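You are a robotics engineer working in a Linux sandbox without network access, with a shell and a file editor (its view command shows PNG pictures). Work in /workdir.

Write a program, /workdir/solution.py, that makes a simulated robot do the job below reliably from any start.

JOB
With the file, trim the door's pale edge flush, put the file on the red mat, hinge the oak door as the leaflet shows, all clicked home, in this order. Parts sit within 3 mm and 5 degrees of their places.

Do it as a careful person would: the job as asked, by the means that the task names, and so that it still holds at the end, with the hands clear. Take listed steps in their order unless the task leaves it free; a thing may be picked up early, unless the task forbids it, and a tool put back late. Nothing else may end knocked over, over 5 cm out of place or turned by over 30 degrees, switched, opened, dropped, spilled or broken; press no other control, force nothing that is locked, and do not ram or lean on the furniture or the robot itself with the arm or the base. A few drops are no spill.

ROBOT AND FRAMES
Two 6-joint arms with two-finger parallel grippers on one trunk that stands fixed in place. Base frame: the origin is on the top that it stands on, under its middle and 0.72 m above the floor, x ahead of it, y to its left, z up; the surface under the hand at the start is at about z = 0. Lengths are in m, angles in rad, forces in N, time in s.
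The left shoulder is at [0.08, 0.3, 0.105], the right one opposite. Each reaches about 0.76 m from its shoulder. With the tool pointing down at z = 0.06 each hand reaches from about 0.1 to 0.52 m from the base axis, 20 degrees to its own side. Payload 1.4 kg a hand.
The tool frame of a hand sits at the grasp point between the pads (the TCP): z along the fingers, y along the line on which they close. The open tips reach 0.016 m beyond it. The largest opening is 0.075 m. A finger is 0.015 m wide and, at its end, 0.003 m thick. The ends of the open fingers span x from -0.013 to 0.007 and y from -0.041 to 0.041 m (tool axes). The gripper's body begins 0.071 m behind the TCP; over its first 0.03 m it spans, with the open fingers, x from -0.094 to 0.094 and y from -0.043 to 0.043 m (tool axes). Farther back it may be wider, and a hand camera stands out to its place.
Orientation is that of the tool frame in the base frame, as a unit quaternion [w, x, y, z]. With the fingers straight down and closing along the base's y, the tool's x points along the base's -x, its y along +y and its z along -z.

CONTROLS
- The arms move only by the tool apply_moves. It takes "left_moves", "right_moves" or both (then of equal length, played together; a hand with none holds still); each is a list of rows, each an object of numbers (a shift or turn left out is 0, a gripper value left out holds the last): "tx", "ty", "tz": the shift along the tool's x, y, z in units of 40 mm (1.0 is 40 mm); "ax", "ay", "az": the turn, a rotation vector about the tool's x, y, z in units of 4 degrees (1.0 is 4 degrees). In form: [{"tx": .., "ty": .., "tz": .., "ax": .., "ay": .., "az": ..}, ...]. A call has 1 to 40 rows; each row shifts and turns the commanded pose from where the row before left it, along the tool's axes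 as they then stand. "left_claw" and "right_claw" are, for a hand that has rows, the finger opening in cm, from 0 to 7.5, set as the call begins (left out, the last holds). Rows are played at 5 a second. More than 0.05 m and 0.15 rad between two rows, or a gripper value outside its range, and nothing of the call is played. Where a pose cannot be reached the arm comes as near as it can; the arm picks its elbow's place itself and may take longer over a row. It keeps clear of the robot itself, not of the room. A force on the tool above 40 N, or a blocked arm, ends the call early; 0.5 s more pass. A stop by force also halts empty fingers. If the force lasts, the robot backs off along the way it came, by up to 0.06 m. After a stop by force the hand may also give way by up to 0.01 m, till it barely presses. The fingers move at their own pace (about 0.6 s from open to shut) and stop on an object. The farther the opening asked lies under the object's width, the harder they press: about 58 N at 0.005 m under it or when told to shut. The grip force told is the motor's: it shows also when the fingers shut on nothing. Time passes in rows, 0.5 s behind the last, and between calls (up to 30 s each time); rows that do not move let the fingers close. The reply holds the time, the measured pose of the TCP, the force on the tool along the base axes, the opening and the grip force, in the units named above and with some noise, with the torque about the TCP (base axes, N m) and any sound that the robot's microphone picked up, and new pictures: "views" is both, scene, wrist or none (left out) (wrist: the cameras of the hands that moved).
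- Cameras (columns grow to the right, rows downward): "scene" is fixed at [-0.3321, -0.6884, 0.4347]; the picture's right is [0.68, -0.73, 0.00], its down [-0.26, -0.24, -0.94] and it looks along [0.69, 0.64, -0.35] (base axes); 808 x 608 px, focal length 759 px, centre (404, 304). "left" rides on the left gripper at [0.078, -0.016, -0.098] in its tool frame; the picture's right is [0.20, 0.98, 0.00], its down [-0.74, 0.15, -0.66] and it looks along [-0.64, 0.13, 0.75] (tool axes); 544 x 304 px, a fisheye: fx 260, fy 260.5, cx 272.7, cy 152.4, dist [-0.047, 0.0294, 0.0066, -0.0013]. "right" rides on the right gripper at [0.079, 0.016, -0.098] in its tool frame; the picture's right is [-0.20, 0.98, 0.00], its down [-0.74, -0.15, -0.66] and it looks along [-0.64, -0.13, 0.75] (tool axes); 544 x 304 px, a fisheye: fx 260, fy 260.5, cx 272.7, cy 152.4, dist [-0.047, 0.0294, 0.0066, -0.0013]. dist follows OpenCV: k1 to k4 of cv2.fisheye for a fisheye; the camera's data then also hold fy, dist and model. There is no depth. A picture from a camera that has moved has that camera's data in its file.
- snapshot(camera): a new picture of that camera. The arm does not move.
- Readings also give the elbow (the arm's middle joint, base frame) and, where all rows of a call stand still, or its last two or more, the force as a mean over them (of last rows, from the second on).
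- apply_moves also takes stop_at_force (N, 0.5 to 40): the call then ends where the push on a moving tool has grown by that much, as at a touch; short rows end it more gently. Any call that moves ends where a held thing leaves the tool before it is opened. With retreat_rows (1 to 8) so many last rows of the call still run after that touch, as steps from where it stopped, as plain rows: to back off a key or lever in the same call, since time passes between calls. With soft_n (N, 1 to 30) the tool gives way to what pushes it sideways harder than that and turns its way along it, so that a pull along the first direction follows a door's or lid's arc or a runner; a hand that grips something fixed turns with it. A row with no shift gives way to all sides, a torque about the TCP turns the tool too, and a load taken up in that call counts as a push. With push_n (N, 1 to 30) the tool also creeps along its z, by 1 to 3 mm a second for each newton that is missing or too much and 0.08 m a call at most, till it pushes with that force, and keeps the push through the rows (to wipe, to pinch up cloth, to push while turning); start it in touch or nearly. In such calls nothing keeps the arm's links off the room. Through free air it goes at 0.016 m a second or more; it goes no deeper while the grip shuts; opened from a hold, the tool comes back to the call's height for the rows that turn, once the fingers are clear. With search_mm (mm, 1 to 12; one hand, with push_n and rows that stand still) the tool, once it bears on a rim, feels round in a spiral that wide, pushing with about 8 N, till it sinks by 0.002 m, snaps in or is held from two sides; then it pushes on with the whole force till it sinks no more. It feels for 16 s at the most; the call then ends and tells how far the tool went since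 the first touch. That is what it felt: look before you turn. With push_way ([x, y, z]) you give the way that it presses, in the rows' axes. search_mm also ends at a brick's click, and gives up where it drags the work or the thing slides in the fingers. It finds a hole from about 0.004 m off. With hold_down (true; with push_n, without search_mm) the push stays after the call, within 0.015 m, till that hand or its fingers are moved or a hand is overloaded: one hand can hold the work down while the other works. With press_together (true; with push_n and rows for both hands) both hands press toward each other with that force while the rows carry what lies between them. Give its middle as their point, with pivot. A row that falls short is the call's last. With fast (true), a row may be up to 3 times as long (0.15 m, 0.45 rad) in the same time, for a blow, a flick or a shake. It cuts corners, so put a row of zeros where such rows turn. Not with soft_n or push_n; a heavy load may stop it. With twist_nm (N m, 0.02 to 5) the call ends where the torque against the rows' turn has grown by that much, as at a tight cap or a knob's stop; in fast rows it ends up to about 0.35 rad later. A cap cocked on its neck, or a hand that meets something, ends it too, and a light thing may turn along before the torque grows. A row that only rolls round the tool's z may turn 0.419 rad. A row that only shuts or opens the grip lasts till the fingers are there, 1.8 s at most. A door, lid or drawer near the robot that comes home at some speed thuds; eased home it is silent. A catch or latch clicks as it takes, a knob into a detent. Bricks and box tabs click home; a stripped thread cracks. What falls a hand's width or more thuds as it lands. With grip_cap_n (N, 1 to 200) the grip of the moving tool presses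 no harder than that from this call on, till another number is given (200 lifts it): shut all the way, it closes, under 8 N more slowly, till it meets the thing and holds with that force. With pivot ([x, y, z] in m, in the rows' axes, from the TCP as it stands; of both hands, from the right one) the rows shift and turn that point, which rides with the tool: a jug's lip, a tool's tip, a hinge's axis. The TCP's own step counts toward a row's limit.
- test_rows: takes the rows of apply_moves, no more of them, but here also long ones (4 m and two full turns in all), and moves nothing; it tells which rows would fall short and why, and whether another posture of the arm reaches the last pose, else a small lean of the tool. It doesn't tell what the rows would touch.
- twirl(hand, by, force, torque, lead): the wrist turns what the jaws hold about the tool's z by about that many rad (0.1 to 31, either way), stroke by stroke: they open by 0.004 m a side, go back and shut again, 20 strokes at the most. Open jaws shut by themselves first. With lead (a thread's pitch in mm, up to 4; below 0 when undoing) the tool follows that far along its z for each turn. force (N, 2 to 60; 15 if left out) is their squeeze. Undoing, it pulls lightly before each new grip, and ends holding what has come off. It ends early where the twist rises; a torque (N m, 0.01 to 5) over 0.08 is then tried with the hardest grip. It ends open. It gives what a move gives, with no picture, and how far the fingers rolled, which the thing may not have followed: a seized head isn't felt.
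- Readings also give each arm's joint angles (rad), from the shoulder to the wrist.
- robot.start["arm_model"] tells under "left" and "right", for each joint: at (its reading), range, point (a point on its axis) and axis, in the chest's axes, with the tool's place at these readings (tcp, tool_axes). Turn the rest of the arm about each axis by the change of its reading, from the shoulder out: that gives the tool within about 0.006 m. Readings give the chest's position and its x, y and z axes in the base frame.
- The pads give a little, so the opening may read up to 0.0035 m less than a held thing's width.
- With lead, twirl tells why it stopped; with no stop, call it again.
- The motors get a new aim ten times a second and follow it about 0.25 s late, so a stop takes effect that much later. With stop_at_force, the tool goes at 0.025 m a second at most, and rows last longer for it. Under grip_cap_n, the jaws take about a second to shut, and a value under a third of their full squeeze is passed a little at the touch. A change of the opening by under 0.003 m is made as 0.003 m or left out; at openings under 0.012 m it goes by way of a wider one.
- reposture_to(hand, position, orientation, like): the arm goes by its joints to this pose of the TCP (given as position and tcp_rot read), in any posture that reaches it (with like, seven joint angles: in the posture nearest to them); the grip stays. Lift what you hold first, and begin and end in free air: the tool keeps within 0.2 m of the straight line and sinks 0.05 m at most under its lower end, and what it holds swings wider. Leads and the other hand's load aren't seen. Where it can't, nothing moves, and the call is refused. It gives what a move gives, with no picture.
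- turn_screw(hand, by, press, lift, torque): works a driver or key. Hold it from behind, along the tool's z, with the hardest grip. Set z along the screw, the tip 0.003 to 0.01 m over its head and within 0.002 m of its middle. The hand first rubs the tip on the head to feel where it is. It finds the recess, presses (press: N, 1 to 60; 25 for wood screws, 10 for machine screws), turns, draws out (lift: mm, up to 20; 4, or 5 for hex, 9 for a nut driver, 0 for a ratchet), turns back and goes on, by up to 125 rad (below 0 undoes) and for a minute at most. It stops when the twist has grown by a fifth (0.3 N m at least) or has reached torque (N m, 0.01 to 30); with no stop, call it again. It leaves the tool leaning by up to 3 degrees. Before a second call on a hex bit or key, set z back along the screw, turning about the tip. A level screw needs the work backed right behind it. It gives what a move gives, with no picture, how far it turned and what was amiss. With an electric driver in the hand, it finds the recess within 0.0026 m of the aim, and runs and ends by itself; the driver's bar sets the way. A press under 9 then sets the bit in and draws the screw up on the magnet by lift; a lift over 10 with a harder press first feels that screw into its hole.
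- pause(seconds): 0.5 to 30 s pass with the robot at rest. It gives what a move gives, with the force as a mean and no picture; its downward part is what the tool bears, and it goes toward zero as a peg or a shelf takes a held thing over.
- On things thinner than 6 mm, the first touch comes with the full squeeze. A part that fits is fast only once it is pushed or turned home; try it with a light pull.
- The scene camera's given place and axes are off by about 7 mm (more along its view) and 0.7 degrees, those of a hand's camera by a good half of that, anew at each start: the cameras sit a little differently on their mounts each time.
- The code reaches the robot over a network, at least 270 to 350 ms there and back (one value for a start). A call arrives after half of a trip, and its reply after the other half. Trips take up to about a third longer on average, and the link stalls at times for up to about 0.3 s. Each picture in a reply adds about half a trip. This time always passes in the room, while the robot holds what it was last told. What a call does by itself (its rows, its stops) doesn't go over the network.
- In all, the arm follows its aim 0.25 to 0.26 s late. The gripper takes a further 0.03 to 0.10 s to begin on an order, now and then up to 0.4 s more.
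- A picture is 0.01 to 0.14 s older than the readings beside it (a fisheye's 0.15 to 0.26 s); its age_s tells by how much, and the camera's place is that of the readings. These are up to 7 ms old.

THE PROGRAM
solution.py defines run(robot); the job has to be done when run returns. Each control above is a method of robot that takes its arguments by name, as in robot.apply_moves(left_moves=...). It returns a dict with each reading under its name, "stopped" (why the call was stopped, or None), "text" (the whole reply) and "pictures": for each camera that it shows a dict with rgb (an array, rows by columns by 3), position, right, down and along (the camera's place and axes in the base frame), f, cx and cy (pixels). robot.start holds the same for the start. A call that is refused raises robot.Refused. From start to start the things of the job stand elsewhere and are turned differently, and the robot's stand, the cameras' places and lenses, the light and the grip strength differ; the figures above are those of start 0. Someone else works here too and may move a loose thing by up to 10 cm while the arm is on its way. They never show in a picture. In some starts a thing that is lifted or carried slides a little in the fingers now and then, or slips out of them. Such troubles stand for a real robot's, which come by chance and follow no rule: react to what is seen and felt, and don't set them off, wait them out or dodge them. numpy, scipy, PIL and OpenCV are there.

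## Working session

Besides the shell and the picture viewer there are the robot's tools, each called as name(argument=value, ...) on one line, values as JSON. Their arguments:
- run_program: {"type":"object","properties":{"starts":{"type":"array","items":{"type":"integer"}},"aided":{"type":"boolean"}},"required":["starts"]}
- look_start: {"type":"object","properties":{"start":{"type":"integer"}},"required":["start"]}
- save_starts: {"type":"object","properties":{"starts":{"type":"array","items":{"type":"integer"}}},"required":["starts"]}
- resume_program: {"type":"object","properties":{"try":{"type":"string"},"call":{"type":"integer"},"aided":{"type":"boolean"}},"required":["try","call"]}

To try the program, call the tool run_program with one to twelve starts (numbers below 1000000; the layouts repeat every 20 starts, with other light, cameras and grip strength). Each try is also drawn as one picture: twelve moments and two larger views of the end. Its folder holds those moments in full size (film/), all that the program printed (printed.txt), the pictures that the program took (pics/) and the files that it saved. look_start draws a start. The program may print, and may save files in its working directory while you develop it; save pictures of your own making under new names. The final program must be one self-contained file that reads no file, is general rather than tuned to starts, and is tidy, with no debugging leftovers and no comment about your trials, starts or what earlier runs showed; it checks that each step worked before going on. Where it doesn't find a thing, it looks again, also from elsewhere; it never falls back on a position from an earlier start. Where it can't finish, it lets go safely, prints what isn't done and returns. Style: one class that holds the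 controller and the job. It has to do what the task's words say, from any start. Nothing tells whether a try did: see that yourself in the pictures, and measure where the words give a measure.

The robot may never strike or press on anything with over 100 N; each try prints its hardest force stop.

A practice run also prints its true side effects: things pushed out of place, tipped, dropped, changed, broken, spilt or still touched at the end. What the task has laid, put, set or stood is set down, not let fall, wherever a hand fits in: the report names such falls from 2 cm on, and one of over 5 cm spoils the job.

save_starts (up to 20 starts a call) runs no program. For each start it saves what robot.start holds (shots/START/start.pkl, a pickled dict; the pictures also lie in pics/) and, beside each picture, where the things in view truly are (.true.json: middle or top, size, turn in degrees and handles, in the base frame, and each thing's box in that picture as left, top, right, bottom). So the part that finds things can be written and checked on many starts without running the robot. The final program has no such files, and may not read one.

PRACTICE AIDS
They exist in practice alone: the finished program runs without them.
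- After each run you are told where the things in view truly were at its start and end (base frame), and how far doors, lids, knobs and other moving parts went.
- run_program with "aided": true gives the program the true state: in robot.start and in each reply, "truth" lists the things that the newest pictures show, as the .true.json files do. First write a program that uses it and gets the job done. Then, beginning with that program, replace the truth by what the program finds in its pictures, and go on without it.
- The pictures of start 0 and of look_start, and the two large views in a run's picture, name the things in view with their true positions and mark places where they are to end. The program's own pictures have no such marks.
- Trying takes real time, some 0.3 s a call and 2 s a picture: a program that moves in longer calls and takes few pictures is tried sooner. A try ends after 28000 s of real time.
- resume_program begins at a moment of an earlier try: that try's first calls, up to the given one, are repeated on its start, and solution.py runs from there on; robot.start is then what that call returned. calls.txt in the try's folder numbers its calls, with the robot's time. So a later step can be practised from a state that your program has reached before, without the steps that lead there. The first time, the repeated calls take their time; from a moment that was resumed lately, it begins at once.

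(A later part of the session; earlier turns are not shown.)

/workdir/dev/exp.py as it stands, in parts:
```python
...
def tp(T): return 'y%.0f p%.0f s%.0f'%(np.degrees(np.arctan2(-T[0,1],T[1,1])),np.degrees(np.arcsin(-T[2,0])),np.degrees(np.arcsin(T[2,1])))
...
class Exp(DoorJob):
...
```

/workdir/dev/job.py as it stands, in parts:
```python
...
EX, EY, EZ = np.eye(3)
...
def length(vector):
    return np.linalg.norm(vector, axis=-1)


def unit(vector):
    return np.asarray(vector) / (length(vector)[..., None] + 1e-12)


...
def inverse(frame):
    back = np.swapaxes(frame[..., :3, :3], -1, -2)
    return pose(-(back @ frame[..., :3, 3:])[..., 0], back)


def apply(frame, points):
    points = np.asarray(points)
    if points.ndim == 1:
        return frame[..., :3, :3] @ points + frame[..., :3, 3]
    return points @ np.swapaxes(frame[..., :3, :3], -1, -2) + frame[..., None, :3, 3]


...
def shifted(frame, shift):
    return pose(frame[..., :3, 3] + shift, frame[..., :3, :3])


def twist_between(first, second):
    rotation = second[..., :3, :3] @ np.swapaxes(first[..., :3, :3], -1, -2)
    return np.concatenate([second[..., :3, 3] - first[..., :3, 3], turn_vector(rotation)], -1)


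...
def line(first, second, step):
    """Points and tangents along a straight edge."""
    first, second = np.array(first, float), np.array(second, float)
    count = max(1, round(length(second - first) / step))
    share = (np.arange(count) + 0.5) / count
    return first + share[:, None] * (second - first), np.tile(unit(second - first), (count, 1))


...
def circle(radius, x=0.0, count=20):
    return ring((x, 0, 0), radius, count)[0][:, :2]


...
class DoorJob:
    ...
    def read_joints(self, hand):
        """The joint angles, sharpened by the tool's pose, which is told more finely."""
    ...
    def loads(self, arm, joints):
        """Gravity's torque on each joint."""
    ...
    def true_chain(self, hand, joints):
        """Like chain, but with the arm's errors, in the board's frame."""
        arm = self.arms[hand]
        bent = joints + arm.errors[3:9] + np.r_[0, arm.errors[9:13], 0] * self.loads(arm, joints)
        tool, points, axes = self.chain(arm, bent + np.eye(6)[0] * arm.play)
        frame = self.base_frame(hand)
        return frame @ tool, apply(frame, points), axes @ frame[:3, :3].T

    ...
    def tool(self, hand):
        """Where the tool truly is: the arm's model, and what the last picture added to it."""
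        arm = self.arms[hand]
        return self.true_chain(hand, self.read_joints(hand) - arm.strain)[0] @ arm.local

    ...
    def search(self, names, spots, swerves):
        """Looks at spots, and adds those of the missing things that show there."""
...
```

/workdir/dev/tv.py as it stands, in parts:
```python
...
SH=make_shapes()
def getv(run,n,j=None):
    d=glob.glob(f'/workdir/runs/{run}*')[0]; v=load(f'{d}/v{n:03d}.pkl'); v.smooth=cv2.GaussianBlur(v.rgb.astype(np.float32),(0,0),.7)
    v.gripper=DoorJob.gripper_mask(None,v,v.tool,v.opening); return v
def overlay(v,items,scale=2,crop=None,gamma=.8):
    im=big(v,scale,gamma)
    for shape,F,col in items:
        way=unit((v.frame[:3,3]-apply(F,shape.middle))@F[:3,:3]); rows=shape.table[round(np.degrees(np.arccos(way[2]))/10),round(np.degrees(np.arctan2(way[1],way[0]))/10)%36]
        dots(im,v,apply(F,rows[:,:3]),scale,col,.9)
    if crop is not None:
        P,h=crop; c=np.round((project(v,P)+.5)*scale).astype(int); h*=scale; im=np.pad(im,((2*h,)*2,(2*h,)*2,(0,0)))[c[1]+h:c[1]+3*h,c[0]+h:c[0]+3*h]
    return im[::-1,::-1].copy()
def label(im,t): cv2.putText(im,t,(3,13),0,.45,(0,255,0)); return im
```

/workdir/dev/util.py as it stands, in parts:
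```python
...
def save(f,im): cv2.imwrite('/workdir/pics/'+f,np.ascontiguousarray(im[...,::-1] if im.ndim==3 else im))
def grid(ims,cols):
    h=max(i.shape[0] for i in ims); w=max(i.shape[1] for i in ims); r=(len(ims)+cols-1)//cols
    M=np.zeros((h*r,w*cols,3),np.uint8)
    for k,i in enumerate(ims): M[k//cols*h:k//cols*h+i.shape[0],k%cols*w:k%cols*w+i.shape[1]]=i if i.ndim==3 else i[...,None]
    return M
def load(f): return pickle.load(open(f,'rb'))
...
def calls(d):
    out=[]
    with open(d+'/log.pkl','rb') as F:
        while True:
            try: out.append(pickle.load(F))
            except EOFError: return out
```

```bash
cd /workdir; for s in 174 177; do echo == $s; sed -n '/checkpoint hinge/,$p' runs/031_start$s/trace.txt | grep -v -e "in hand" -e stroked -e "hover" -e "shut miss" | cut -c1-150; done
```

```text
== 174
checkpoint hinge call 152 real 1396 wait 1259 cpu 66
152 PLAN hinge [-119, 235, 18] t0 h0 c 1.2 right g15/0.0 y0 p24 s0 -> [28, -85, 50] t0 h0 y-0 p24 s0 final
163 v70   shake drift [1.6, 0.9, -6.6] seen [1.4, -0.0, -8.5, -0.3, 0.3, -0.1] agree 0.92 err [1.2, 1.0, -1.1] t2 y-91.0
164 v71   shake drift [1.8, -0.7, -1.6] seen [-0.7, -0.2, 1.3, -0.1, 6.6, -0.0] agree 0.94 err [-0.5, 0.8, -1.1] t1 y-90.0
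165 v72   shake drift [0.3, -1.0, 2.8] seen [2.9, 1.3, -0.4, 0.3, -6.9, 0.3] agree 0.87 err [2.8, 2.4, -1.9] t5 y-90.0
169 v74   shake drift [1.4, 0.6, -7.0] seen [1.5, 0.3, -10.1, -0.3, -0.3, -0.1] agree 0.92 err [1.1, 0.8, -0.5] t1 y-91.0
170 v75   shake drift [1.3, 0.3, -1.6] seen [-0.4, 0.0, 1.3, -0.1, 6.6, -0.1] agree 0.94 err [-0.1, 0.0, -1.2] t1 y-90.0
171 v76   shake drift [0.6, 0.0, 2.7] seen [2.4, 1.5, -0.1, 0.1, -7.0, 0.0] agree 0.95 err [2.3, 1.5, -1.5] t6 y-90.0
175 v78   shake drift [0.7, 0.2, -8.5] seen [0.1, -0.4, -11.1, -0.4, 1.0, -0.2] agree 0.92 err [1.4, 0.8, -1.0] t2 y-91.0
176 v79   shake drift [2.0, 0.1, -1.7] seen [1.8, 0.3, -1.1, 0.1, -0.5, -0.1] agree 0.95 err [1.5, 0.3, -0.4] t1 y-90.0
179 PLAN hinge [-119, 335, 18] t0 h0 c 0.6 left g15/0.0 y0 p12 s0 -> [28, 85, 50] t0 h0 y-0 p12 s0 final
188 v82   shake drift [-3.4, 0.1, 0.7] seen [-4.1, 0.6, -0.0, 0.1, 0.7, 0.0] agree 0.90 err [0.7, -0.4, 0.2] t0 y-90.0
190 v83   shake drift [-1.2, -1.5, -9.9] seen [-0.3, -0.4, -10.1, 0.6, 0.7, 0.1] agree 0.95 err [0.3, -0.5, 0.1] t1 y-90.0
191 v84   shake drift [0.5, -0.4, 0.0] seen [0.7, -0.3, 0.7, -0.2, -0.2, 0.1] agree 0.92 err [0.5, -0.2, 0.2] t1 y-90.0
194 PLAN pin [0, 209, 17] t0 h178 c 1.1 right g13/0.4 y58 p20 s0 -> [18, -109, 53] t0 h15 y15 p20 s0 final
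203    yaw -0.085 0.0 0.185
205 v87   shake drift [2.1, 0.7, -1.2] seen [0.1, -0.1, -3.1, 0.0, 0.0, -0.1] agree 0.99 err [0.1, -0.1, -0.5] t2 y-133.0
206 v88   shake drift [0.1, 0.5, -0.5] seen [0.2, -0.1, -0.7, 0.2, 0.1, -0.0] agree 0.98 err [0.2, -0.1, -0.2] t2 y-133.0
207    push 18 [2.3, 0.5, -2.0] F [1.1, -0.1, 15.5]
208 !!  heard: snap
208    push 22 [3.4, 1.1, -4.9] F [1.9, 0.1, 17.8]
212 PLAN pin [39, 443, 6] t80 h-75 c 2.5 left g13/0.4 y105 p-36 s0 -> [18, -61, 53] t0 h-60 y-60 p44 s0 final
214    look v89 agree 0.59 twist [0.0, 1.3, -1.2]
221 v91   shake drift [2.4, -2.9, 4.4] seen [2.1, 0.3, -0.3, -0.1, -0.3, 0.2] agree 0.95 err [2.1, -2.7, -0.7] t8 y0.0
223 v92   shake drift [2.0, -1.2, -0.0] seen [0.4, -1.6, -0.4, -0.2, -0.2, -0.2] agree 0.91 err [1.9, -1.8, -0.8] t8 y0.0
225 v93   shake drift [1.2, -0.8, -0.4] seen [2.5, 0.0, -0.3, -0.0, -0.3, 0.1] agree 0.89 err [1.7, -2.6, -0.7] t8 y0.0
229 v95   shake drift [1.9, -2.7, 4.4] seen [0.1, 0.1, -0.3, 0.0, -0.3, -0.1] agree 0.89 err [1.4, -2.1, -0.7] t8 y0.0
231 v96   shake drift [0.7, -0.3, -0.0] seen [0.2, -0.4, -0.4, 0.1, -0.1, 0.0] agree 0.93 err [2.3, -2.0, -0.8] t9 y0.0
233 v97   shake drift [-0.6, -0.7, -0.2] seen [-1.3, -1.1, -0.4, -0.1, -0.1, -0.0] agree 0.93 err [2.1, -1.5, -0.8] t8 y0.0
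237 v99   shake drift [1.0, -3.5, 4.8] seen [-0.1, 0.1, -0.3, -0.1, 0.2, -0.1] agree 0.91 err [1.1, -2.9, -0.7] t9 y0.0
239 v100   shake drift [0.8, -1.0, -0.3] seen [0.2, -1.3, -0.4, -0.3, -0.2, -0.0] agree 0.91 err [1.8, -2.5, -0.8] t8 y0.0
241 v101   shake drift [0.8, -0.5, -0.4] seen [0.3, -0.9, -0.4, -0.2, -0.2, 0.1] agree 0.91 err [1.8, -1.5, -0.8] t8 y0.0
250 v104 examine pin [-25, 40, 56] t90 h-3 share 0.39 err [-0.2, -0.7, -0.5] t91 y87.0
250 PLAN pin [-25, 40, 56] t90 h-3 c 5.5 right g13/0.0 y-3 p10 s-0 -> [-90, 90, 57] t90 h15 y60 p10 s-0 stage
264 v108 examine pin [-89, 89, 56] t90 h61 share 0.53 err [-0.2, -0.9, 0.3] t91 y152.0
264 PLAN pin [-89, 89, 56] t90 h61 c 3.0 left g13/0.4 y61 p-46 s0 -> [18, -61, 53] t0 h-60 y-60 p44 s0 final
272 v111   shake drift [2.4, -4.7, 1.5] seen [0.8, -1.6, -3.3, 0.1, -0.0, -0.1] agree 0.92 err [0.8, -1.6, 0.3] t3 y-3.0
273 v112   shake drift [0.9, -1.9, -1.5] seen [0.6, -1.5, -1.7, 0.1, -0.2, 0.0] agree 0.94 err [0.6, -1.5, 0.6] t3 y-3.0
281    tap [4.63 3.2  6.96]
282    push 18 [6.3, 4.5, 4.4] F [0.0, 1.1, 19.0]
283    push 22 [6.2, 4.5, 4.0] F [0.8, 1.3, 21.6]
284    push 26 [6.4, 4.5, 3.7] F [0.0, -0.1, 25.1]
290    tap [ 0.22 -2.63  5.92]
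291 !!  heard: snap
291    push 18 [2.1, -1.0, 0.6] F [-0.2, 1.0, 16.6]
293 PLAN pin [-95, 438, 11] t0 h-36 c 2.3 left g13/0.4 y84 p-32 s-0 -> [18, 61, 53] t0 h-150 y-150 p-32 s0 final
302 !! stopped in row 13 (left hand): the held thing left the tool; the commanded pose is now the measured one
310 v120 examine pin [-94, 395, 25] t90 h8 share 0.38 err [0.2, -0.7, -0.2] t91 y-83.0
310 PLAN pin [-209, 181, 10] t180 h10 c 11.2 left g13/0.4 y-50 p4 s0 -> [-125, 285, 27] t180 h150 y-30 p4 s-0 stage
323 v124 examine pin [-124, 285, 28] t180 h73 share 0.33 err [0.0, -0.4, -0.2] t180 y102.0
323 PLAN pin [-124, 285, 28] t180 h73 c 8.5 left g13/0.4 y-137 p-44 s-0 -> [-90, -90, 57] t90 h-120 y-75 p46 s-0 stage
329 !! stopped in row 1 (left hand): the force on the tool passed its limit at 40 N (the readings are from after the stop); the commanded pose is now 
339 v128 examine pin [-91, -91, 56] t90 h-74 share 0.50 err [-0.3, -0.5, 0.2] t91 y-165.0
339 PLAN pin [-91, -91, 56] t90 h-74 c 2.9 right g13/0.4 y-74 p-46 s-0 -> [18, 61, 53] t0 h45 y45 p44 s0 final
347    yaw 0.085 0.0 0.15
349 v131   shake drift [3.6, 3.3, 0.4] seen [0.5, 1.1, -3.7, -0.0, -0.0, 0.3] agree 0.98 err [0.5, 1.1, -1.1] t1 y-20.0
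350 v132   shake drift [0.8, 1.4, -0.8] seen [0.8, 1.3, -0.8, 0.1, 0.0, 0.1] agree 0.98 err [0.8, 1.3, -1.0] t1 y-21.0
358    tap [8.21 7.41 6.72]
359    push 18 [9.9, 8.8, 3.8] F [0.3, 0.2, 17.2]
360    push 22 [10.0, 9.8, 3.9] F [0.9, 0.3, 20.7]
361    push 26 [8.9, 8.8, 1.8] F [0.9, 0.0, 24.1]
367    tap [6.13 6.97 6.11]
368    push 18 [7.5, 8.3, 4.3] F [1.3, 1.9, 18.7]
369    push 22 [7.5, 8.2, 3.8] F [0.1, 1.4, 21.1]
370    push 26 [7.3, 8.3, 3.3] F [0.0, 0.4, 22.8]
377    tap [ -7.32 -12.98  -9.08]
380 v137 examine pin [16, 62, 59] t10 h-15 share 0.15 err [0.1, 0.4, -0.3] t12 y-22.0
380 PLAN pin [16, 62, 59] t10 h-15 c 0.8 right g13/0.0 y0 p18 s-3 -> [18, 61, 53] t0 h45 y45 p8 s0 final
383 v140 examine pin [16, 62, 59] t13 h-27 share 0.16 err [0.7, -0.2, 0.1] t12 y-22.0
383 PLAN pin [16, 62, 59] t13 h-27 c 0.7 left g13/0.0 y-27 p21 s-0 -> [18, 61, 53] t0 h-60 y-60 p8 s0 final
389    yaw 0.085 0.0 0.237
391 v143   shake drift [1.1, -0.3, -2.4] seen [0.6, -0.1, -3.2, -0.0, 0.1, -0.1] agree 0.92 err [0.6, -0.1, 0.4] t2 y-55.0
392 v144   shake drift [0.5, -0.2, -1.7] seen [0.6, -0.1, -1.9, -0.0, 0.2, 0.1] agree 0.89 err [0.6, -0.1, 0.5] t2 y-55.0
393 !!  heard: snap
393    push 18 [1.1, -0.8, -4.1] F [0.1, -0.2, 15.3]
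397 PLAN pin [-94, 395, 25] t90 h8 c 5.4 left g13/0.0 y8 p-2 s0 -> [-45, 385, 24] t90 h45 y90 p-2 s-0 stage
412 v148 examine pin [-45, 385, 25] t90 h90 share 0.47 err [0.6, -1.1, 1.0] t91 y-2.0
412 PLAN pin [-45, 385, 25] t90 h90 c 2.9 left g13/0.4 y90 p-46 s0 -> [18, 109, 53] t0 h-45 y-45 p44 s0 final
422 v151   shake drift [3.3, -3.2, 0.5] seen [0.3, -0.7, -3.7, 0.0, -0.2, -0.3] agree 0.95 err [1.3, -0.7, -0.1] t1 y-88.0
423 v152   shake drift [0.9, -0.7, -1.7] seen [0.3, -0.7, -1.9, 0.1, -0.0, -0.1] agree 0.93 err [1.3, -0.7, 0.0] t1 y-88.0
431    tap [ 4.   -2.5   6.46]
432    push 18 [5.4, -3.8, 5.0] F [0.5, -0.3, 17.8]
433    push 22 [6.0, -3.9, 5.3] F [0.8, -0.4, 21.2]
434    push 26 [5.5, -4.0, 4.2] F [-0.2, 0.0, 24.2]
440    tap [-0.71 -0.1   5.81]
441 !!  heard: snap
441    push 18 [0.7, -0.7, 1.0] F [0.6, -1.0, 16.9]
443 PLAN cover [75, 285, 19] t0 h0 c 2.9 left g16/0.0 y0 p8 s0 -> [-90, 90, 56] t0 h-90 y-90 p8 s0 stage
456 v158 examine cover [-89, 90, 56] t0 h90 share 0.36 err [0.8, 0.5, -0.4] t0 y180.0
456 PLAN cover [-89, 90, 56] t0 h90 c 0.5 right g16/0.0 y90 p12 s0 -> [67, -85, 72] t0 h0 y-0 p12 s0 final
467 v161   shake drift [0.1, 0.1, -0.1] seen [-0.7, -0.4, -1.0, 0.0, 0.1, -0.2] agree 0.95 err [1.0, -0.4, -1.3] t0 y90.0
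469 v162   shake drift [1.0, -0.8, -5.5] seen [1.1, -0.4, -5.9, -0.5, 0.2, -0.1] agree 0.94 err [1.7, -0.5, -1.2] t1 y90.0
470 v163   shake drift [1.1, 0.1, -0.4] seen [1.2, -0.5, -0.1, -0.0, -0.3, -0.2] agree 0.94 err [0.9, -0.5, -1.4] t0 y90.0
471 !!  heard: snap
471    push 15 [1.5, 0.7, 0.0] F [0.3, -0.5, 13.9]
475 PLAN cover [-192, 255, 9] t90 h-92 c 8.5 left g37/2.0 y-2 p42 s0 -> [-45, 385, 24] t0 h-165 y105 p-48 s0 stage
CAPPED
end call 489 real 3005 wait 2800 cpu 127
== 177
checkpoint hinge call 180 real 1787 wait 1627 cpu 87
180 PLAN hinge [-119, 235, 18] t0 h-0 c 1.3 right g15/0.0 y-0 p24 s0 -> [28, -85, 50] t0 h0 y-0 p24 s0 final
191 v93   shake drift [1.6, 1.1, -9.3] seen [1.8, -0.3, -10.0, -1.0, 1.9, -0.2] agree 0.92 err [1.7, 0.7, -0.4] t1 y-91.0
192 v94   shake drift [1.7, -0.5, -0.3] seen [1.0, 0.1, -0.6, -0.2, -1.4, -0.0] agree 0.95 err [0.6, 0.1, -0.4] t1 y-90.0
195 PLAN hinge [-119, 334, 18] t0 h-0 c 0.6 left g15/0.0 y-0 p12 s-0 -> [28, 85, 50] t0 h0 y-0 p12 s0 final
203 v97   shake drift [0.3, -0.4, -8.9] seen [0.8, -0.1, -10.2, 0.7, 2.5, 0.0] agree 0.92 err [0.8, -0.1, 0.2] t2 y-90.0
204 v98   shake drift [0.9, 0.1, 0.4] seen [0.8, -0.1, 0.9, -0.1, 0.3, -0.1] agree 0.90 err [0.6, -0.1, 0.3] t1 y-90.0
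207 PLAN pin [0, 255, 17] t0 h-3 c 1.8 right g13/0.4 y57 p28 s-0 -> [18, -109, 53] t0 h15 y15 p28 s0 final
216    yaw -0.085 0.0 0.14
218 v101   shake drift [2.8, 2.4, -2.0] seen [0.4, 0.3, -4.1, 0.3, 0.2, 0.1] agree 0.98 err [0.3, 0.3, -0.5] t1 y-132.0
219 v102   shake drift [0.8, 0.4, -2.0] seen [0.3, 0.4, -2.0, 0.3, 0.4, 0.0] agree 1.00 err [0.3, 0.5, -0.5] t1 y-133.0
220 !!  heard: snap
220    push 18 [2.3, 2.5, -3.0] F [1.0, 0.4, 17.3]
224 PLAN pin [0, 344, 18] t0 h82 c 1.4 left g13/0.4 y-8 p28 s0 -> [18, -61, 53] t0 h-60 y-60 p28 s0 final
233 v105   shake drift [3.0, -2.5, 1.7] seen [2.2, -1.1, -1.0, -0.0, -0.1, 0.0] agree 0.89 err [0.2, -0.1, -1.4] t2 y-141.0
235 v106   shake drift [1.7, -2.0, -6.5] seen [1.4, -1.6, -6.9, 0.4, -0.2, -0.2] agree 0.92 err [0.6, -0.1, -1.3] t2 y-141.0
236 v107   shake drift [-0.5, -0.3, -0.4] seen [-0.3, -0.2, -0.2, 0.4, -0.1, -0.0] agree 0.91 err [0.8, -0.1, -1.4] t2 y-141.0
237 !!  heard: snap
237    push 18 [0.9, -2.6, -2.0] F [0.8, -0.9, 17.6]
241 PLAN pin [0, 299, 17] t0 h-108 c 0.8 left g13/0.4 y-18 p12 s-0 -> [18, 61, 53] t0 h-60 y-60 p12 s0 final
250    yaw 0.085 1.0 0.245
252 v111   shake drift [-2.2, 0.6, -3.7] seen [-3.1, 1.3, -4.2, 0.7, 0.3, -0.4] agree 0.84 err [0.3, -0.8, -1.6] t1 y-133.0
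253 v112   shake drift [0.3, -0.8, -2.7] seen [0.9, -0.3, -3.4, -0.3, 0.3, -0.0] agree 0.85 err [0.8, -0.3, -2.0] t1 y-133.0
254 !!  heard: snap
254    push 18 [1.4, -1.3, -4.5] F [-0.2, -0.2, 15.2]
258 PLAN pin [-223, 208, 7] t90 h15 c 5.6 right g13/0.0 y15 p6 s0 -> [-90, 0, 57] t90 h45 y90 p6 s-0 stage
274 v116 examine pin [-90, -2, 55] t90 h88 share 0.52 err [0.9, 1.1, -0.6] t91 y178.0
274 PLAN pin [-90, -2, 55] t90 h88 c 3.4 left g13/0.4 y-92 p42 s-0 -> [18, 109, 53] t0 h60 y60 p-48 s0 final
285 v119   shake drift [1.2, -0.6, 0.9] seen [0.6, 1.8, -3.2, 0.5, -0.6, -0.4] agree 0.83 err [-0.4, -1.1, -3.6] t3 y-39.0
286 v120   shake drift [1.4, 0.2, -0.0] seen [1.3, 0.4, 2.5, -0.2, -0.9, -0.2] agree 0.83 err [-0.7, -1.6, -1.0] t2 y-39.0
294    tap [-4.05  2.71 -7.6 ]
297 v123 examine pin [13, 111, 62] t151 h21 share 0.08 err [19.6, 38.4, 5.8] t91 y-43.0
302 v128 examine pin [-6, 72, 56] t90 h48 share 0.45 err [0.7, -0.5, -0.6] t91 y-43.0
302 PLAN pin [-6, 72, 56] t90 h48 c 6.8 right g13/0.4 y48 p10 s0 -> [-90, 90, 57] t90 h15 y60 p10 s-0 stage
318 v132 examine pin [-94, 90, 56] t90 h59 share 0.48 err [0.8, -0.6, -0.5] t91 y-31.0
318 PLAN pin [-94, 90, 56] t90 h59 c 3.0 left g13/0.4 y59 p-46 s0 -> [18, 109, 53] t0 h-45 y-45 p44 s0 final
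329 v135   shake drift [2.7, -3.2, 3.8] seen [-0.2, -0.3, -0.5, -0.2, -0.4, -0.1] agree 0.93 err [1.8, -2.3, -0.9] t1 y-132.0
331 v136   shake drift [-0.6, -2.3, -0.4] seen [-0.9, -3.2, -0.6, -0.4, -0.1, -0.4] agree 0.85 err [1.5, -2.4, -1.0] t1 y-132.0
333 v137   shake drift [0.6, -0.7, -0.6] seen [1.6, 0.9, -0.6, 0.4, -0.4, 0.2] agree 0.89 err [1.4, -2.0, -1.0] t1 y-131.0
337 v139   shake drift [1.9, -3.5, 3.5] seen [-0.7, -0.9, -0.7, -0.2, 0.0, -0.4] agree 0.89 err [1.7, -2.0, -1.1] t1 y-131.0
339 v140   shake drift [0.3, -2.0, -0.6] seen [0.1, -2.2, -0.6, -0.1, -0.0, -0.3] agree 0.87 err [2.2, -1.5, -1.0] t1 y-131.0
341 v141   shake drift [2.6, -3.5, -3.2] seen [2.7, -3.3, -3.2, -0.2, -0.2, -0.3] agree 0.84 err [1.4, -2.5, -0.6] t1 y-131.0
342 v142   shake drift [1.4, -1.8, -0.4] seen [1.3, -1.5, -0.6, -0.1, 0.1, -0.2] agree 0.87 err [1.3, -2.5, -0.2] t1 y-131.0
350    tap [ 7.1  -6.1   7.38]
351    push 18 [10.1, -8.8, 3.1] F [0.8, 0.0, 17.6]
352    push 22 [10.1, -8.8, 3.0] F [0.8, 0.2, 23.0]
353    push 26 [10.1, -8.8, 2.8] F [0.6, -0.6, 26.1]
359    tap [ 5.03 -4.31 -4.16]
360    push 18 [5.9, -5.7, -5.6] F [1.1, -1.3, 15.0]
361    push 22 [6.3, -5.9, -5.0] F [0.1, 0.0, 18.2]
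362    push 26 [6.4, -5.8, -4.6] F [-0.4, 0.1, 21.1]
369    tap [ 2.89 -5.93 -4.46]
370    push 18 [4.3, -6.7, -6.4] F [0.3, -1.3, 14.2]
371    push 22 [4.4, -6.9, -6.2] F [0.4, -1.4, 18.5]
372    push 26 [4.7, -7.4, -5.6] F [-1.3, -0.3, 19.6]
376 v147 examine pin [16, 111, 58] t18 h-34 share 0.12 err [0.8, -1.1, -1.0] t15 y-145.0
381 v152 examine pin [57, 12, 24] t90 h-72 share -0.03 err [38.5, -49.0, -28.2] t0 y-132.0
381 v152 examine pin False share 0.00 no truth
383 v154 examine pin [12, 111, 62] t0 h-29 share 0.11 err [-4.2, -0.9, 2.6] t15 y-145.0
396 v162 examine pin [-163, -142, 47] t79 h87 share 0.06 err [-181.0, -33.2, -5.6] t0 y-133.0
399 v164 examine pin [-165, 136, 47] t90 h-94 share 0.06 err [-181.3, 25.4, -11.0] t15 y-145.0
411 v172 examine pin [-166, 136, 49] t90 h93 share 0.11 err [-181.9, 25.4, -9.2] t15 y-145.0
413    look v174 agree 0.00 twist [0.0, 0.0, 0.0]
413 v174 examine pin [94, 658, 10] t43 h82 share -0.08 err [77.7, 546.8, -48.7] t15 y-145.0
CAPPED
end call 421 real 3000 wait 2762 cpu 159
```

```bash
cd /workdir/dev; cat util.py tv.py sub.py
cat > t80.py <<'E'
from exp import *
import sys,re
rows=[]
for d in sorted(glob.glob('/workdir/runs/029_*')+glob.glob('/workdir/runs/030_*')+glob.glob('/workdir/runs/031_*')):
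    cks=sorted(glob.glob(d+'/ck_p*.pkl'),key=lambda f:int(f.split('ck_p')[1][:-4]))
    if not cks: continue
    C={c[0]:c for c in calls(d)}
    tr=open(d+'/trace.txt').read().split('\n')
    sh=[int(re.search(r' v(\d+) ',l)[1]) for l in tr if 'shake drift' in l]
    if not sh: continue
    n0=int(cks[-1].split('ck_p')[1][:-4])
    j=Exp(Record(start=C[n0][3],Refused=Exception),resume=cks[-1])
    for n in sh:
        b=load(f'{d}/v{n:03d}.pkl'); k=n-1
        while k in sh: k-=1
        a=load(f'{d}/v{k:03d}.pkl')
        if a.held is None or b.held is None or min(a.agree,b.agree)<.8: continue
        h=b.hand; arm=j.arms[h]; arm.play=0
        j.reading=C[a.call][3]; qa=j.read_joints(h); Fa=np.r_[j.reading[h+'_force'],j.reading[h+'_ft_torque']]
        j.reading=C[b.call][3]; qb=j.read_joints(h); Fb=np.r_[j.reading[h+'_force'],j.reading[h+'_ft_torque']]
        Ma=j.true_chain(h,qa)[0]; Mb,P,A=j.true_chain(h,qb)
        res=twist_between(Mb@inverse(Ma)@a.tool,b.tool)
        J=np.vstack([np.cross(A,b.tool[:3,3]-P).T,A.T])
        low=apply(b.tool@b.held[1],np.array([0,0,j.shapes[b.held[0]].corners[:,2].min()]))
        tau=np.cross(A,low-P)@(7*EZ)
        t=[t for t in b.truth if t['name'].split()[-1]==b.held[0] and 'goal' not in t['name']]
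        c=apply(b.tool@b.held[1],j.shapes[b.held[0]].middle); e=min((c+b.origin-x['centre'] for x in t),key=length) if t else np.full(3,np.nan)
        t=[t for t in a.truth if t['name'].split()[-1]==b.held[0] and 'goal' not in t['name']]
        c=apply(a.tool@a.held[1],j.shapes[b.held[0]].middle); ea=min((c+b.origin-x['centre'] for x in t),key=length) if t else np.full(3,np.nan)
        rows.append(Record(d=d[-12:],n=n,first=k==n-1,h=h,res=res,J=J,tau=tau,grav=j.loads(arm,qb),Fa=Fa,Fb=Fb,qa=qa,qb=qb,T=b.tool,kind=b.held[0],e=e,ea=ea,in_hand=b.held[1],agree=b.agree))
pickle.dump(rows,open('loads.pkl','wb')); print(len(rows))
E
OMP_NUM_THREADS=1 python t80.py
```

```text
import pickle, cv2, numpy as np
from job import *
np.set_printoptions(linewidth=200,suppress=True,precision=2)
def save(f,im): cv2.imwrite('/workdir/pics/'+f,np.ascontiguousarray(im[...,::-1] if im.ndim==3 else im))
def grid(ims,cols):
    h=max(i.shape[0] for i in ims); w=max(i.shape[1] for i in ims); r=(len(ims)+cols-1)//cols
    M=np.zeros((h*r,w*cols,3),np.uint8)
    for k,i in enumerate(ims): M[k//cols*h:k//cols*h+i.shape[0],k%cols*w:k%cols*w+i.shape[1]]=i if i.ndim==3 else i[...,None]
    return M
def load(f): return pickle.load(open(f,'rb'))
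def start(s): return load(f'/workdir/shots/{s}/start.pkl')
def true_board(s):
    import json
    return np.array([t for t in json.load(open(f'/workdir/shots/{s%20}/pics/000_scene.true.json'))['things'] if 'board' in t['name']][0]['centre'][:2]+[0])
def big(view,scale=1,gamma=1):
    return cv2.resize((255*(view.rgb/255.)**gamma).astype(np.uint8),None,fx=scale,fy=scale,interpolation=cv2.INTER_CUBIC)
def dots(im,view,P,scale=1,col=(0,255,0),r=1):
    for u in (project(view,P)+.5)*scale-.5:
        if abs(u).max()<1e4: cv2.circle(im,tuple(np.round(u*8).astype(int).tolist()),int(r*8),col,-1,cv2.LINE_AA,3)
    return im
def lines(im,view,Ls,scale=1,col=(0,255,0)):
    for L in Ls:
        uv=(project(view,L)+0.5)*scale-0.5
        cv2.polylines(im,[np.round(np.clip(uv,-5000,5000)*8).astype(np.int32)],False,col,1,cv2.LINE_AA,3)
    return im
def outline(im,mask,scale=1,col=(0,255,255)):
    m=cv2.resize(mask.astype(np.uint8),None,fx=scale,fy=scale,interpolation=cv2.INTER_NEAREST)
    cv2.drawContours(im,cv2.findContours(m,cv2.RETR_LIST,cv2.CHAIN_APPROX_NONE)[0],-1,col,1); return im
def offline(s):
    j=DoorJob(Record(start=start(s))); j.board=pose(true_board(s)); return j
def calls(d):
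    out=[]
    with open(d+'/log.pkl','rb') as F:
        while True:
            try: out.append(pickle.load(F))
            except EOFError: return out
from exp import *
SH=make_shapes()
def getv(run,n,j=None):
    d=glob.glob(f'/workdir/runs/{run}*')[0]; v=load(f'{d}/v{n:03d}.pkl'); v.smooth=cv2.GaussianBlur(v.rgb.astype(np.float32),(0,0),.7)
    v.gripper=DoorJob.gripper_mask(None,v,v.tool,v.opening); return v
def overlay(v,items,scale=2,crop=None,gamma=.8):
    im=big(v,scale,gamma)
    for shape,F,col in items:
        way=unit((v.frame[:3,3]-apply(F,shape.middle))@F[:3,:3]); rows=shape.table[round(np.degrees(np.arccos(way[2]))/10),round(np.degrees(np.arctan2(way[1],way[0]))/10)%36]
        dots(im,v,apply(F,rows[:,:3]),scale,col,.9)
    if crop is not None:
        P,h=crop; c=np.round((project(v,P)+.5)*scale).astype(int); h*=scale; im=np.pad(im,((2*h,)*2,(2*h,)*2,(0,0)))[c[1]+h:c[1]+3*h,c[0]+h:c[0]+3*h]
    return im[::-1,::-1].copy()
def label(im,t): cv2.putText(im,t,(3,13),0,.45,(0,255,0)); return im
def sub(f,a,b,n=1):
    f='/workdir/dev/src/'+f; s=open(f).read(); assert s.count(a)>=1,(f,a); open(f,'w').write(s.replace(a,b,n))
373
```

```bash
cd /workdir/dev; cat > t81.py <<'E'
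from exp import *
R=[r for r in load('loads.pkl') if r.first]
print(len(R))
W=np.r_[[1e3]*3,[57.3*2]*3]
# per joint deflection
D=np.array([np.linalg.lstsq(r.J*W[:,None],r.res*W,rcond=None)[0] for r in R]); TAU=np.array([r.tau for r in R]); G=np.array([r.grav for r in R])
import itertools
def fit(name,feat):
    A=np.vstack([(r.J@feat(r))*W[:,None] for r in R]); b=np.concatenate([r.res*W for r in R])
    w=np.ones(len(b))
    for _ in range(5):
        x=np.linalg.lstsq(A*w[:,None],b*w,rcond=None)[0]; e=(b-A@x); w=1/np.sqrt(1+(e/1.)**2)
    print(name,np.round(x,4),'rms',np.sqrt((e.reshape(-1,6)**2).mean(0)))
    return e.reshape(-1,6)
print('none',np.sqrt(np.mean([(r.res*W)**2 for r in R],0)))
print('now',np.sqrt(np.mean([((r.res-r.J@(r.tau*np.r_[0,SAG,0]))*W)**2 for r in R],0)))
e=fit('lin',lambda r:np.diag(r.tau)[:,1:5])
fit('lin+play',lambda r:np.c_[np.diag(r.tau)[:,1:5],np.diag(np.tanh((r.grav+r.tau)/.1)-np.tanh(r.grav/.1))[:,1:5]])
im=np.full((4*230,900,3),255,np.uint8)
for i in range(4):
    k=i+1; x=TAU[:,k]; y=np.degrees(D[:,k]); lo,hi=min(x.min(),0),max(x.max(),0)
    for a,b,r in zip(x,y,R): cv2.circle(im,(int(20+400*(a-lo)/(hi-lo)),int(i*230+115-b*50)),2,(255,0,0) if r.h=='left' else (0,0,255),-1)
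    cv2.line(im,(20,i*230+115),(420,i*230+115),(0,0,0)); cv2.putText(im,'j%d tau %.2f..%.2f'%(k+1,lo,hi),(20,i*230+15),0,.5,(0,0,0))
    x=G[:,k]; lo,hi=min(x.min(),0),max(x.max(),0)
    for a,b,r in zip(x,y,R): cv2.circle(im,(int(470+400*(a-lo)/(hi-lo)),int(i*230+115-b*50)),2,(255,0,0) if r.h=='left' else (0,0,255),-1)
    cv2.line(im,(470,i*230+115),(870,i*230+115),(0,0,0)); cv2.putText(im,'grav %.2f..%.2f'%(lo,hi),(470,i*230+15),0,.5,(0,0,0))
save('a.png',im)
E
OMP_NUM_THREADS=1 python t81.py
```

```text
159
none [1.03 1.18 1.43 0.52 0.44 0.32]
now [1.42 1.28 2.29 0.81 0.79 0.35]
lin [0.   0.   0.01 0.01] rms [0.76 0.93 0.55 0.19 0.23 0.31]
lin+play [0.   0.   0.01 0.01 0.   0.   0.   0.  ] rms [0.75 0.92 0.55 0.18 0.23 0.3 ]
```

View /workdir/pics/a.png

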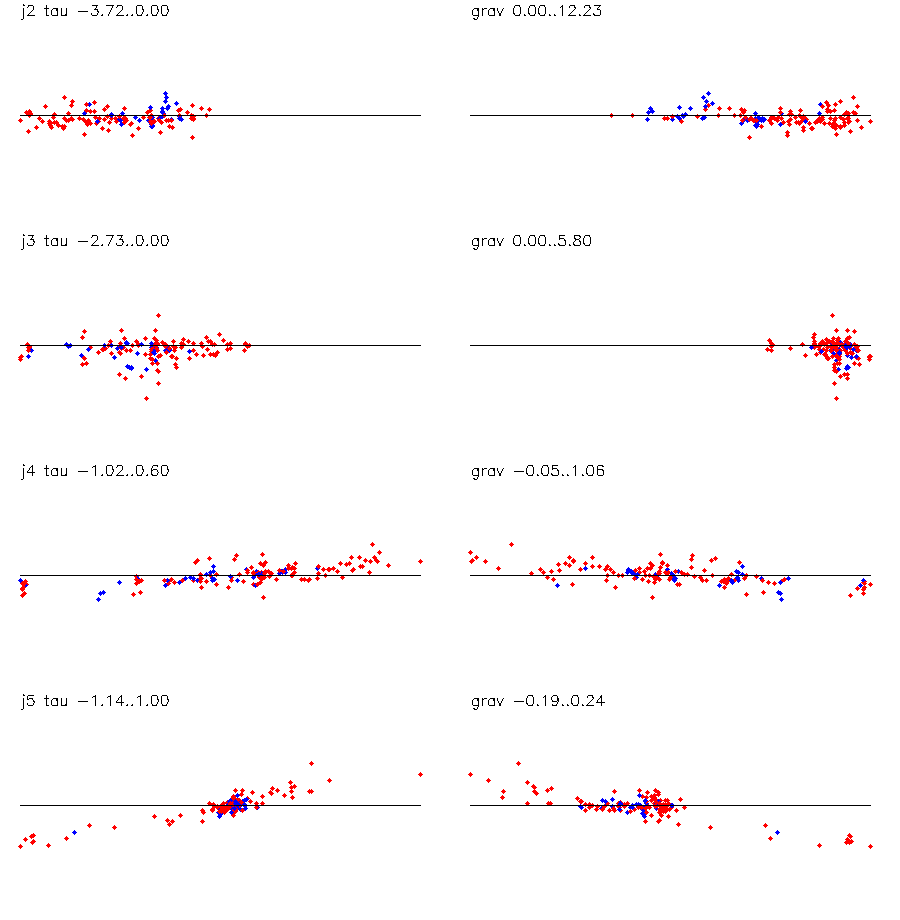

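```bash
cd /workdir/dev; cat > t82.py <<'E'
from exp import *
np.set_printoptions(precision=4)
R=[r for r in load('loads.pkl') if r.first]
W=np.r_[[1e3]*3,[57.3*2]*3]
def fit(name,feat,R=R):
    A=np.vstack([(r.J@feat(r))*W[:,None] for r in R]); b=np.concatenate([r.res*W for r in R])
    w=np.ones(len(b))
    for _ in range(5):
        x=np.linalg.lstsq(A*w[:,None],b*w,rcond=None)[0]; e=(b-A@x); w=1/np.sqrt(1+(e/1.)**2)
    print(name,x,'rms',np.sqrt((e.reshape(-1,6)**2).mean(0)).round(2))
    return e.reshape(-1,6)
e=fit('lin',lambda r:np.diag(r.tau)[:,1:5])
fit('lin meas',lambda r:np.diag(r.J.T@(r.Fb-r.Fa))[:,:6])
fit('lin+j1',lambda r:np.c_[np.diag(r.tau)[:,1:5],np.eye(6)[:,0]*np.tanh((r.qb[0]-r.qa[0])/.003)])
for h in HANDS: fit(h,lambda r:np.diag(r.tau)[:,1:5],[r for r in R if r.h==h])
np.set_printoptions(precision=1)
# pins: errors in tool's horizontal axes
import re
for r in R:
    if r.kind=='pin':
        y=unit(r.T[:3,1]*(1,1,0)); x=np.cross(y,EZ); B=np.array([x,y,EZ])
        if length(r.ea[:2])>.0013 or length(r.e[:2])>.0018: print(r.d,r.n,r.h[0],tp(r.T),'hover',B@r.ea*1e3,'load',B@r.e*1e3,'ag %.2f'%r.agree)
P=[r for r in R if r.kind=='pin']; print(len(P))
E=np.array([np.array([np.cross(y:=unit(r.T[:3,1]*(1,1,0)),EZ),y,EZ])@np.c_[r.ea,r.e] for r in P])*1e3; print(np.nanmean(E,0).T,np.nanstd(E,0).T)
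E
OMP_NUM_THREADS=1 python t82.py
```

```text
lin [0.0007 0.0001 0.0061 0.0135] rms [0.76 0.93 0.55 0.19 0.23 0.31]
lin meas [ 0.      0.0008  0.0005  0.002   0.0115 -0.0082] rms [0.86 1.02 0.65 0.27 0.28 0.31]
lin+j1 [ 0.0007  0.0001  0.0062  0.0138 -0.0011] rms [0.74 0.91 0.56 0.19 0.24 0.3 ]
left [ 0.0009 -0.0001  0.0065  0.0136] rms [0.76 0.99 0.54 0.19 0.25 0.3 ]
right [0.0003 0.0009 0.0038 0.012 ] rms [0.61 0.86 0.59 0.19 0.15 0.32]
029_start125 77 l y90 p-47 s0 hover [-1.3 -0.5  0.8] load [-0.7 -1.5  0.3] ag 0.88
029_start132 56 l y-60 p28 s-0 hover [-1.7 -0.1  0.1] load [-1.5 -0.4 -0.3] ag 0.85
029_start134 76 r y45 p43 s0 hover [ 2.3  0.4 -1.2] load [ 1.8  0.3 -0.9] ag 0.95
029_start136 67 l y-60 p15 s-0 hover [-1.6  1.4 -1. ] load [ 0.4  0.5 -0.8] ag 0.84
029_start136 79 l y-45 p11 s0 hover [ 0.1  1.9 -2.6] load [ 0.3  0.5 -2.1] ag 0.91
031_start161 67 l y-60 p19 s0 hover [-0.8 -1.  -1.1] load [-1.3 -1.2 -0.2] ag 0.88
031_start161 85 l y-45 p3 s0 hover [ 1.7 -1.  -2.6] load [ 2.5 -2.  -2.5] ag 0.91
031_start161 87 l y-45 p3 s0 hover [ 1.8 -2.  -2. ] load [ 2.7 -1.7 -2.4] ag 0.87
031_start162 74 l y-60 p12 s-0 hover [-3.2  1.5 -0.6] load [-1.5  0.8 -0.4] ag 0.83
031_start162 77 l y-60 p12 s0 hover [-3.2  1.3 -0.3] load [-1.6 -0.  -0.6] ag 0.86
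031_start164 58 l y-60 p19 s-0 hover [-1.7  0.2 -0.1] load [-1.3 -0.5  0.2] ag 0.92
031_start164 87 l y75 p-48 s0 hover [-1.9 -0.8 -1. ] load [-1.9 -0.9 -0.7] ag 0.87
031_start164 91 l y75 p-48 s-0 hover [-2.7 -1.   1.9] load [-2.5 -0.5  1.9] ag 0.82
031_start164 95 l y75 p-48 s0 hover [-1.7 -0.9 -0.4] load [-1.6 -0.4 -0.8] ag 0.83
031_start164 106 l y74 p-47 s-1 hover [-1.7 -0.7 -0.5] load [-1.7 -1.2  2.1] ag 0.87
031_start169 100 l y-60 p20 s0 hover [-1.2 -1.2 -0.7] load [-1.8 -0.7 -1.4] ag 0.93
031_start170 75 r y45 p15 s-0 hover [ 0.7  1.2 -1.4] load [ 0.7  1.8 -1. ] ag 0.89
031_start170 81 l y-30 p8 s0 hover [-3.6 -0.1 -0.4] load [-4.5  0.3 -0.4] ag 0.83
031_start170 86 l y-60 p-0 s-0 hover [-1.8 -0.1 -0.7] load [-1.5  0.4 -0.6] ag 0.91
031_start171 82 r y14 p33 s-1 hover [ 3.4 -0.7  3.5] load [ 4.4 -0.2  2.7] ag 0.97
031_start171 86 r y15 p33 s0 hover [ 3.6 -0.6  3.7] load [3.8 0.  2.7] ag 0.96
031_start171 90 r y15 p33 s-0 hover [3.1 0.3 3.5] load [3.5 0.5 3.5] ag 0.97
031_start171 114 l y-45 p44 s-0 hover [-1.   1.6  0.5] load [-1.1  1.  -0.2] ag 0.96
031_start174 91 l y-60 p44 s0 hover [ 2.1  0.5 -0.6] load [ 3.4  0.5 -0.7] ag 0.95
031_start174 95 l y-60 p44 s0 hover [ 2.8 -0.1 -0.6] load [ 2.5  0.2 -0.7] ag 0.89
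031_start174 99 l y-60 p44 s-0 hover [ 2.3  0.5 -0.9] load [ 3.  -0.5 -0.7] ag 0.91
031_start174 111 l y-60 p44 s0 hover [ 1.5 -0.2  0.6] load [ 1.8 -0.1  0.3] ag 0.92
031_start176 80 l y-60 p19 s-0 hover [-1.7  0.4 -0.7] load [-1.1 -0.1 -1. ] ag 0.93
031_start177 119 l y60 p-47 s-0 hover [-1.8 -0.1 -3.6] load [-1.2 -0.3 -3.6] ag 0.83
031_start177 135 l y-45 p44 s0 hover [ 2.4 -0.3 -1.2] load [ 2.9 -0.3 -0.9] ag 0.93
031_start177 139 l y-45 p44 s-0 hover [ 2.4 -0.6 -0.5] load [ 2.6 -0.2 -1.1] ag 0.89
74
[[ 0.  -0.1 -0.5]
 [ 0.1 -0.2 -0.6]] [[1.5 0.7 1.3]
 [1.6 0.7 1.2]]
```

```bash
cd /workdir/dev; cat > t83.py <<'E'
from tv import *
L=[('031_start162',74),('031_start170',81),('031_start161',85),('031_start177',135),('031_start171',82),('031_start174',91),('031_start164',91),('031_start177',119)]
ims=[]
for r,n in L:
    v=getv(r,n); F=v.tool@v.held[1]; S=SH['pin']
    t=min([t for t in v.truth if t['name'].endswith('pin')],key=lambda t:length(t['centre']-v.origin-apply(F,S.middle)))
    G=shifted(F,t['centre']-v.origin-apply(F,S.middle))
    im=overlay(v,[(S,F,(255,0,0)),(S,G,(0,255,0))],4,(apply(F,S.middle),42))
    ims.append(label(im,r[-3:]+' %d '%n+tp(v.tool)))
save('a.png',grid(ims,4))
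E
OMP_NUM_THREADS=1 python t83.py
```

```text
(no output)
```

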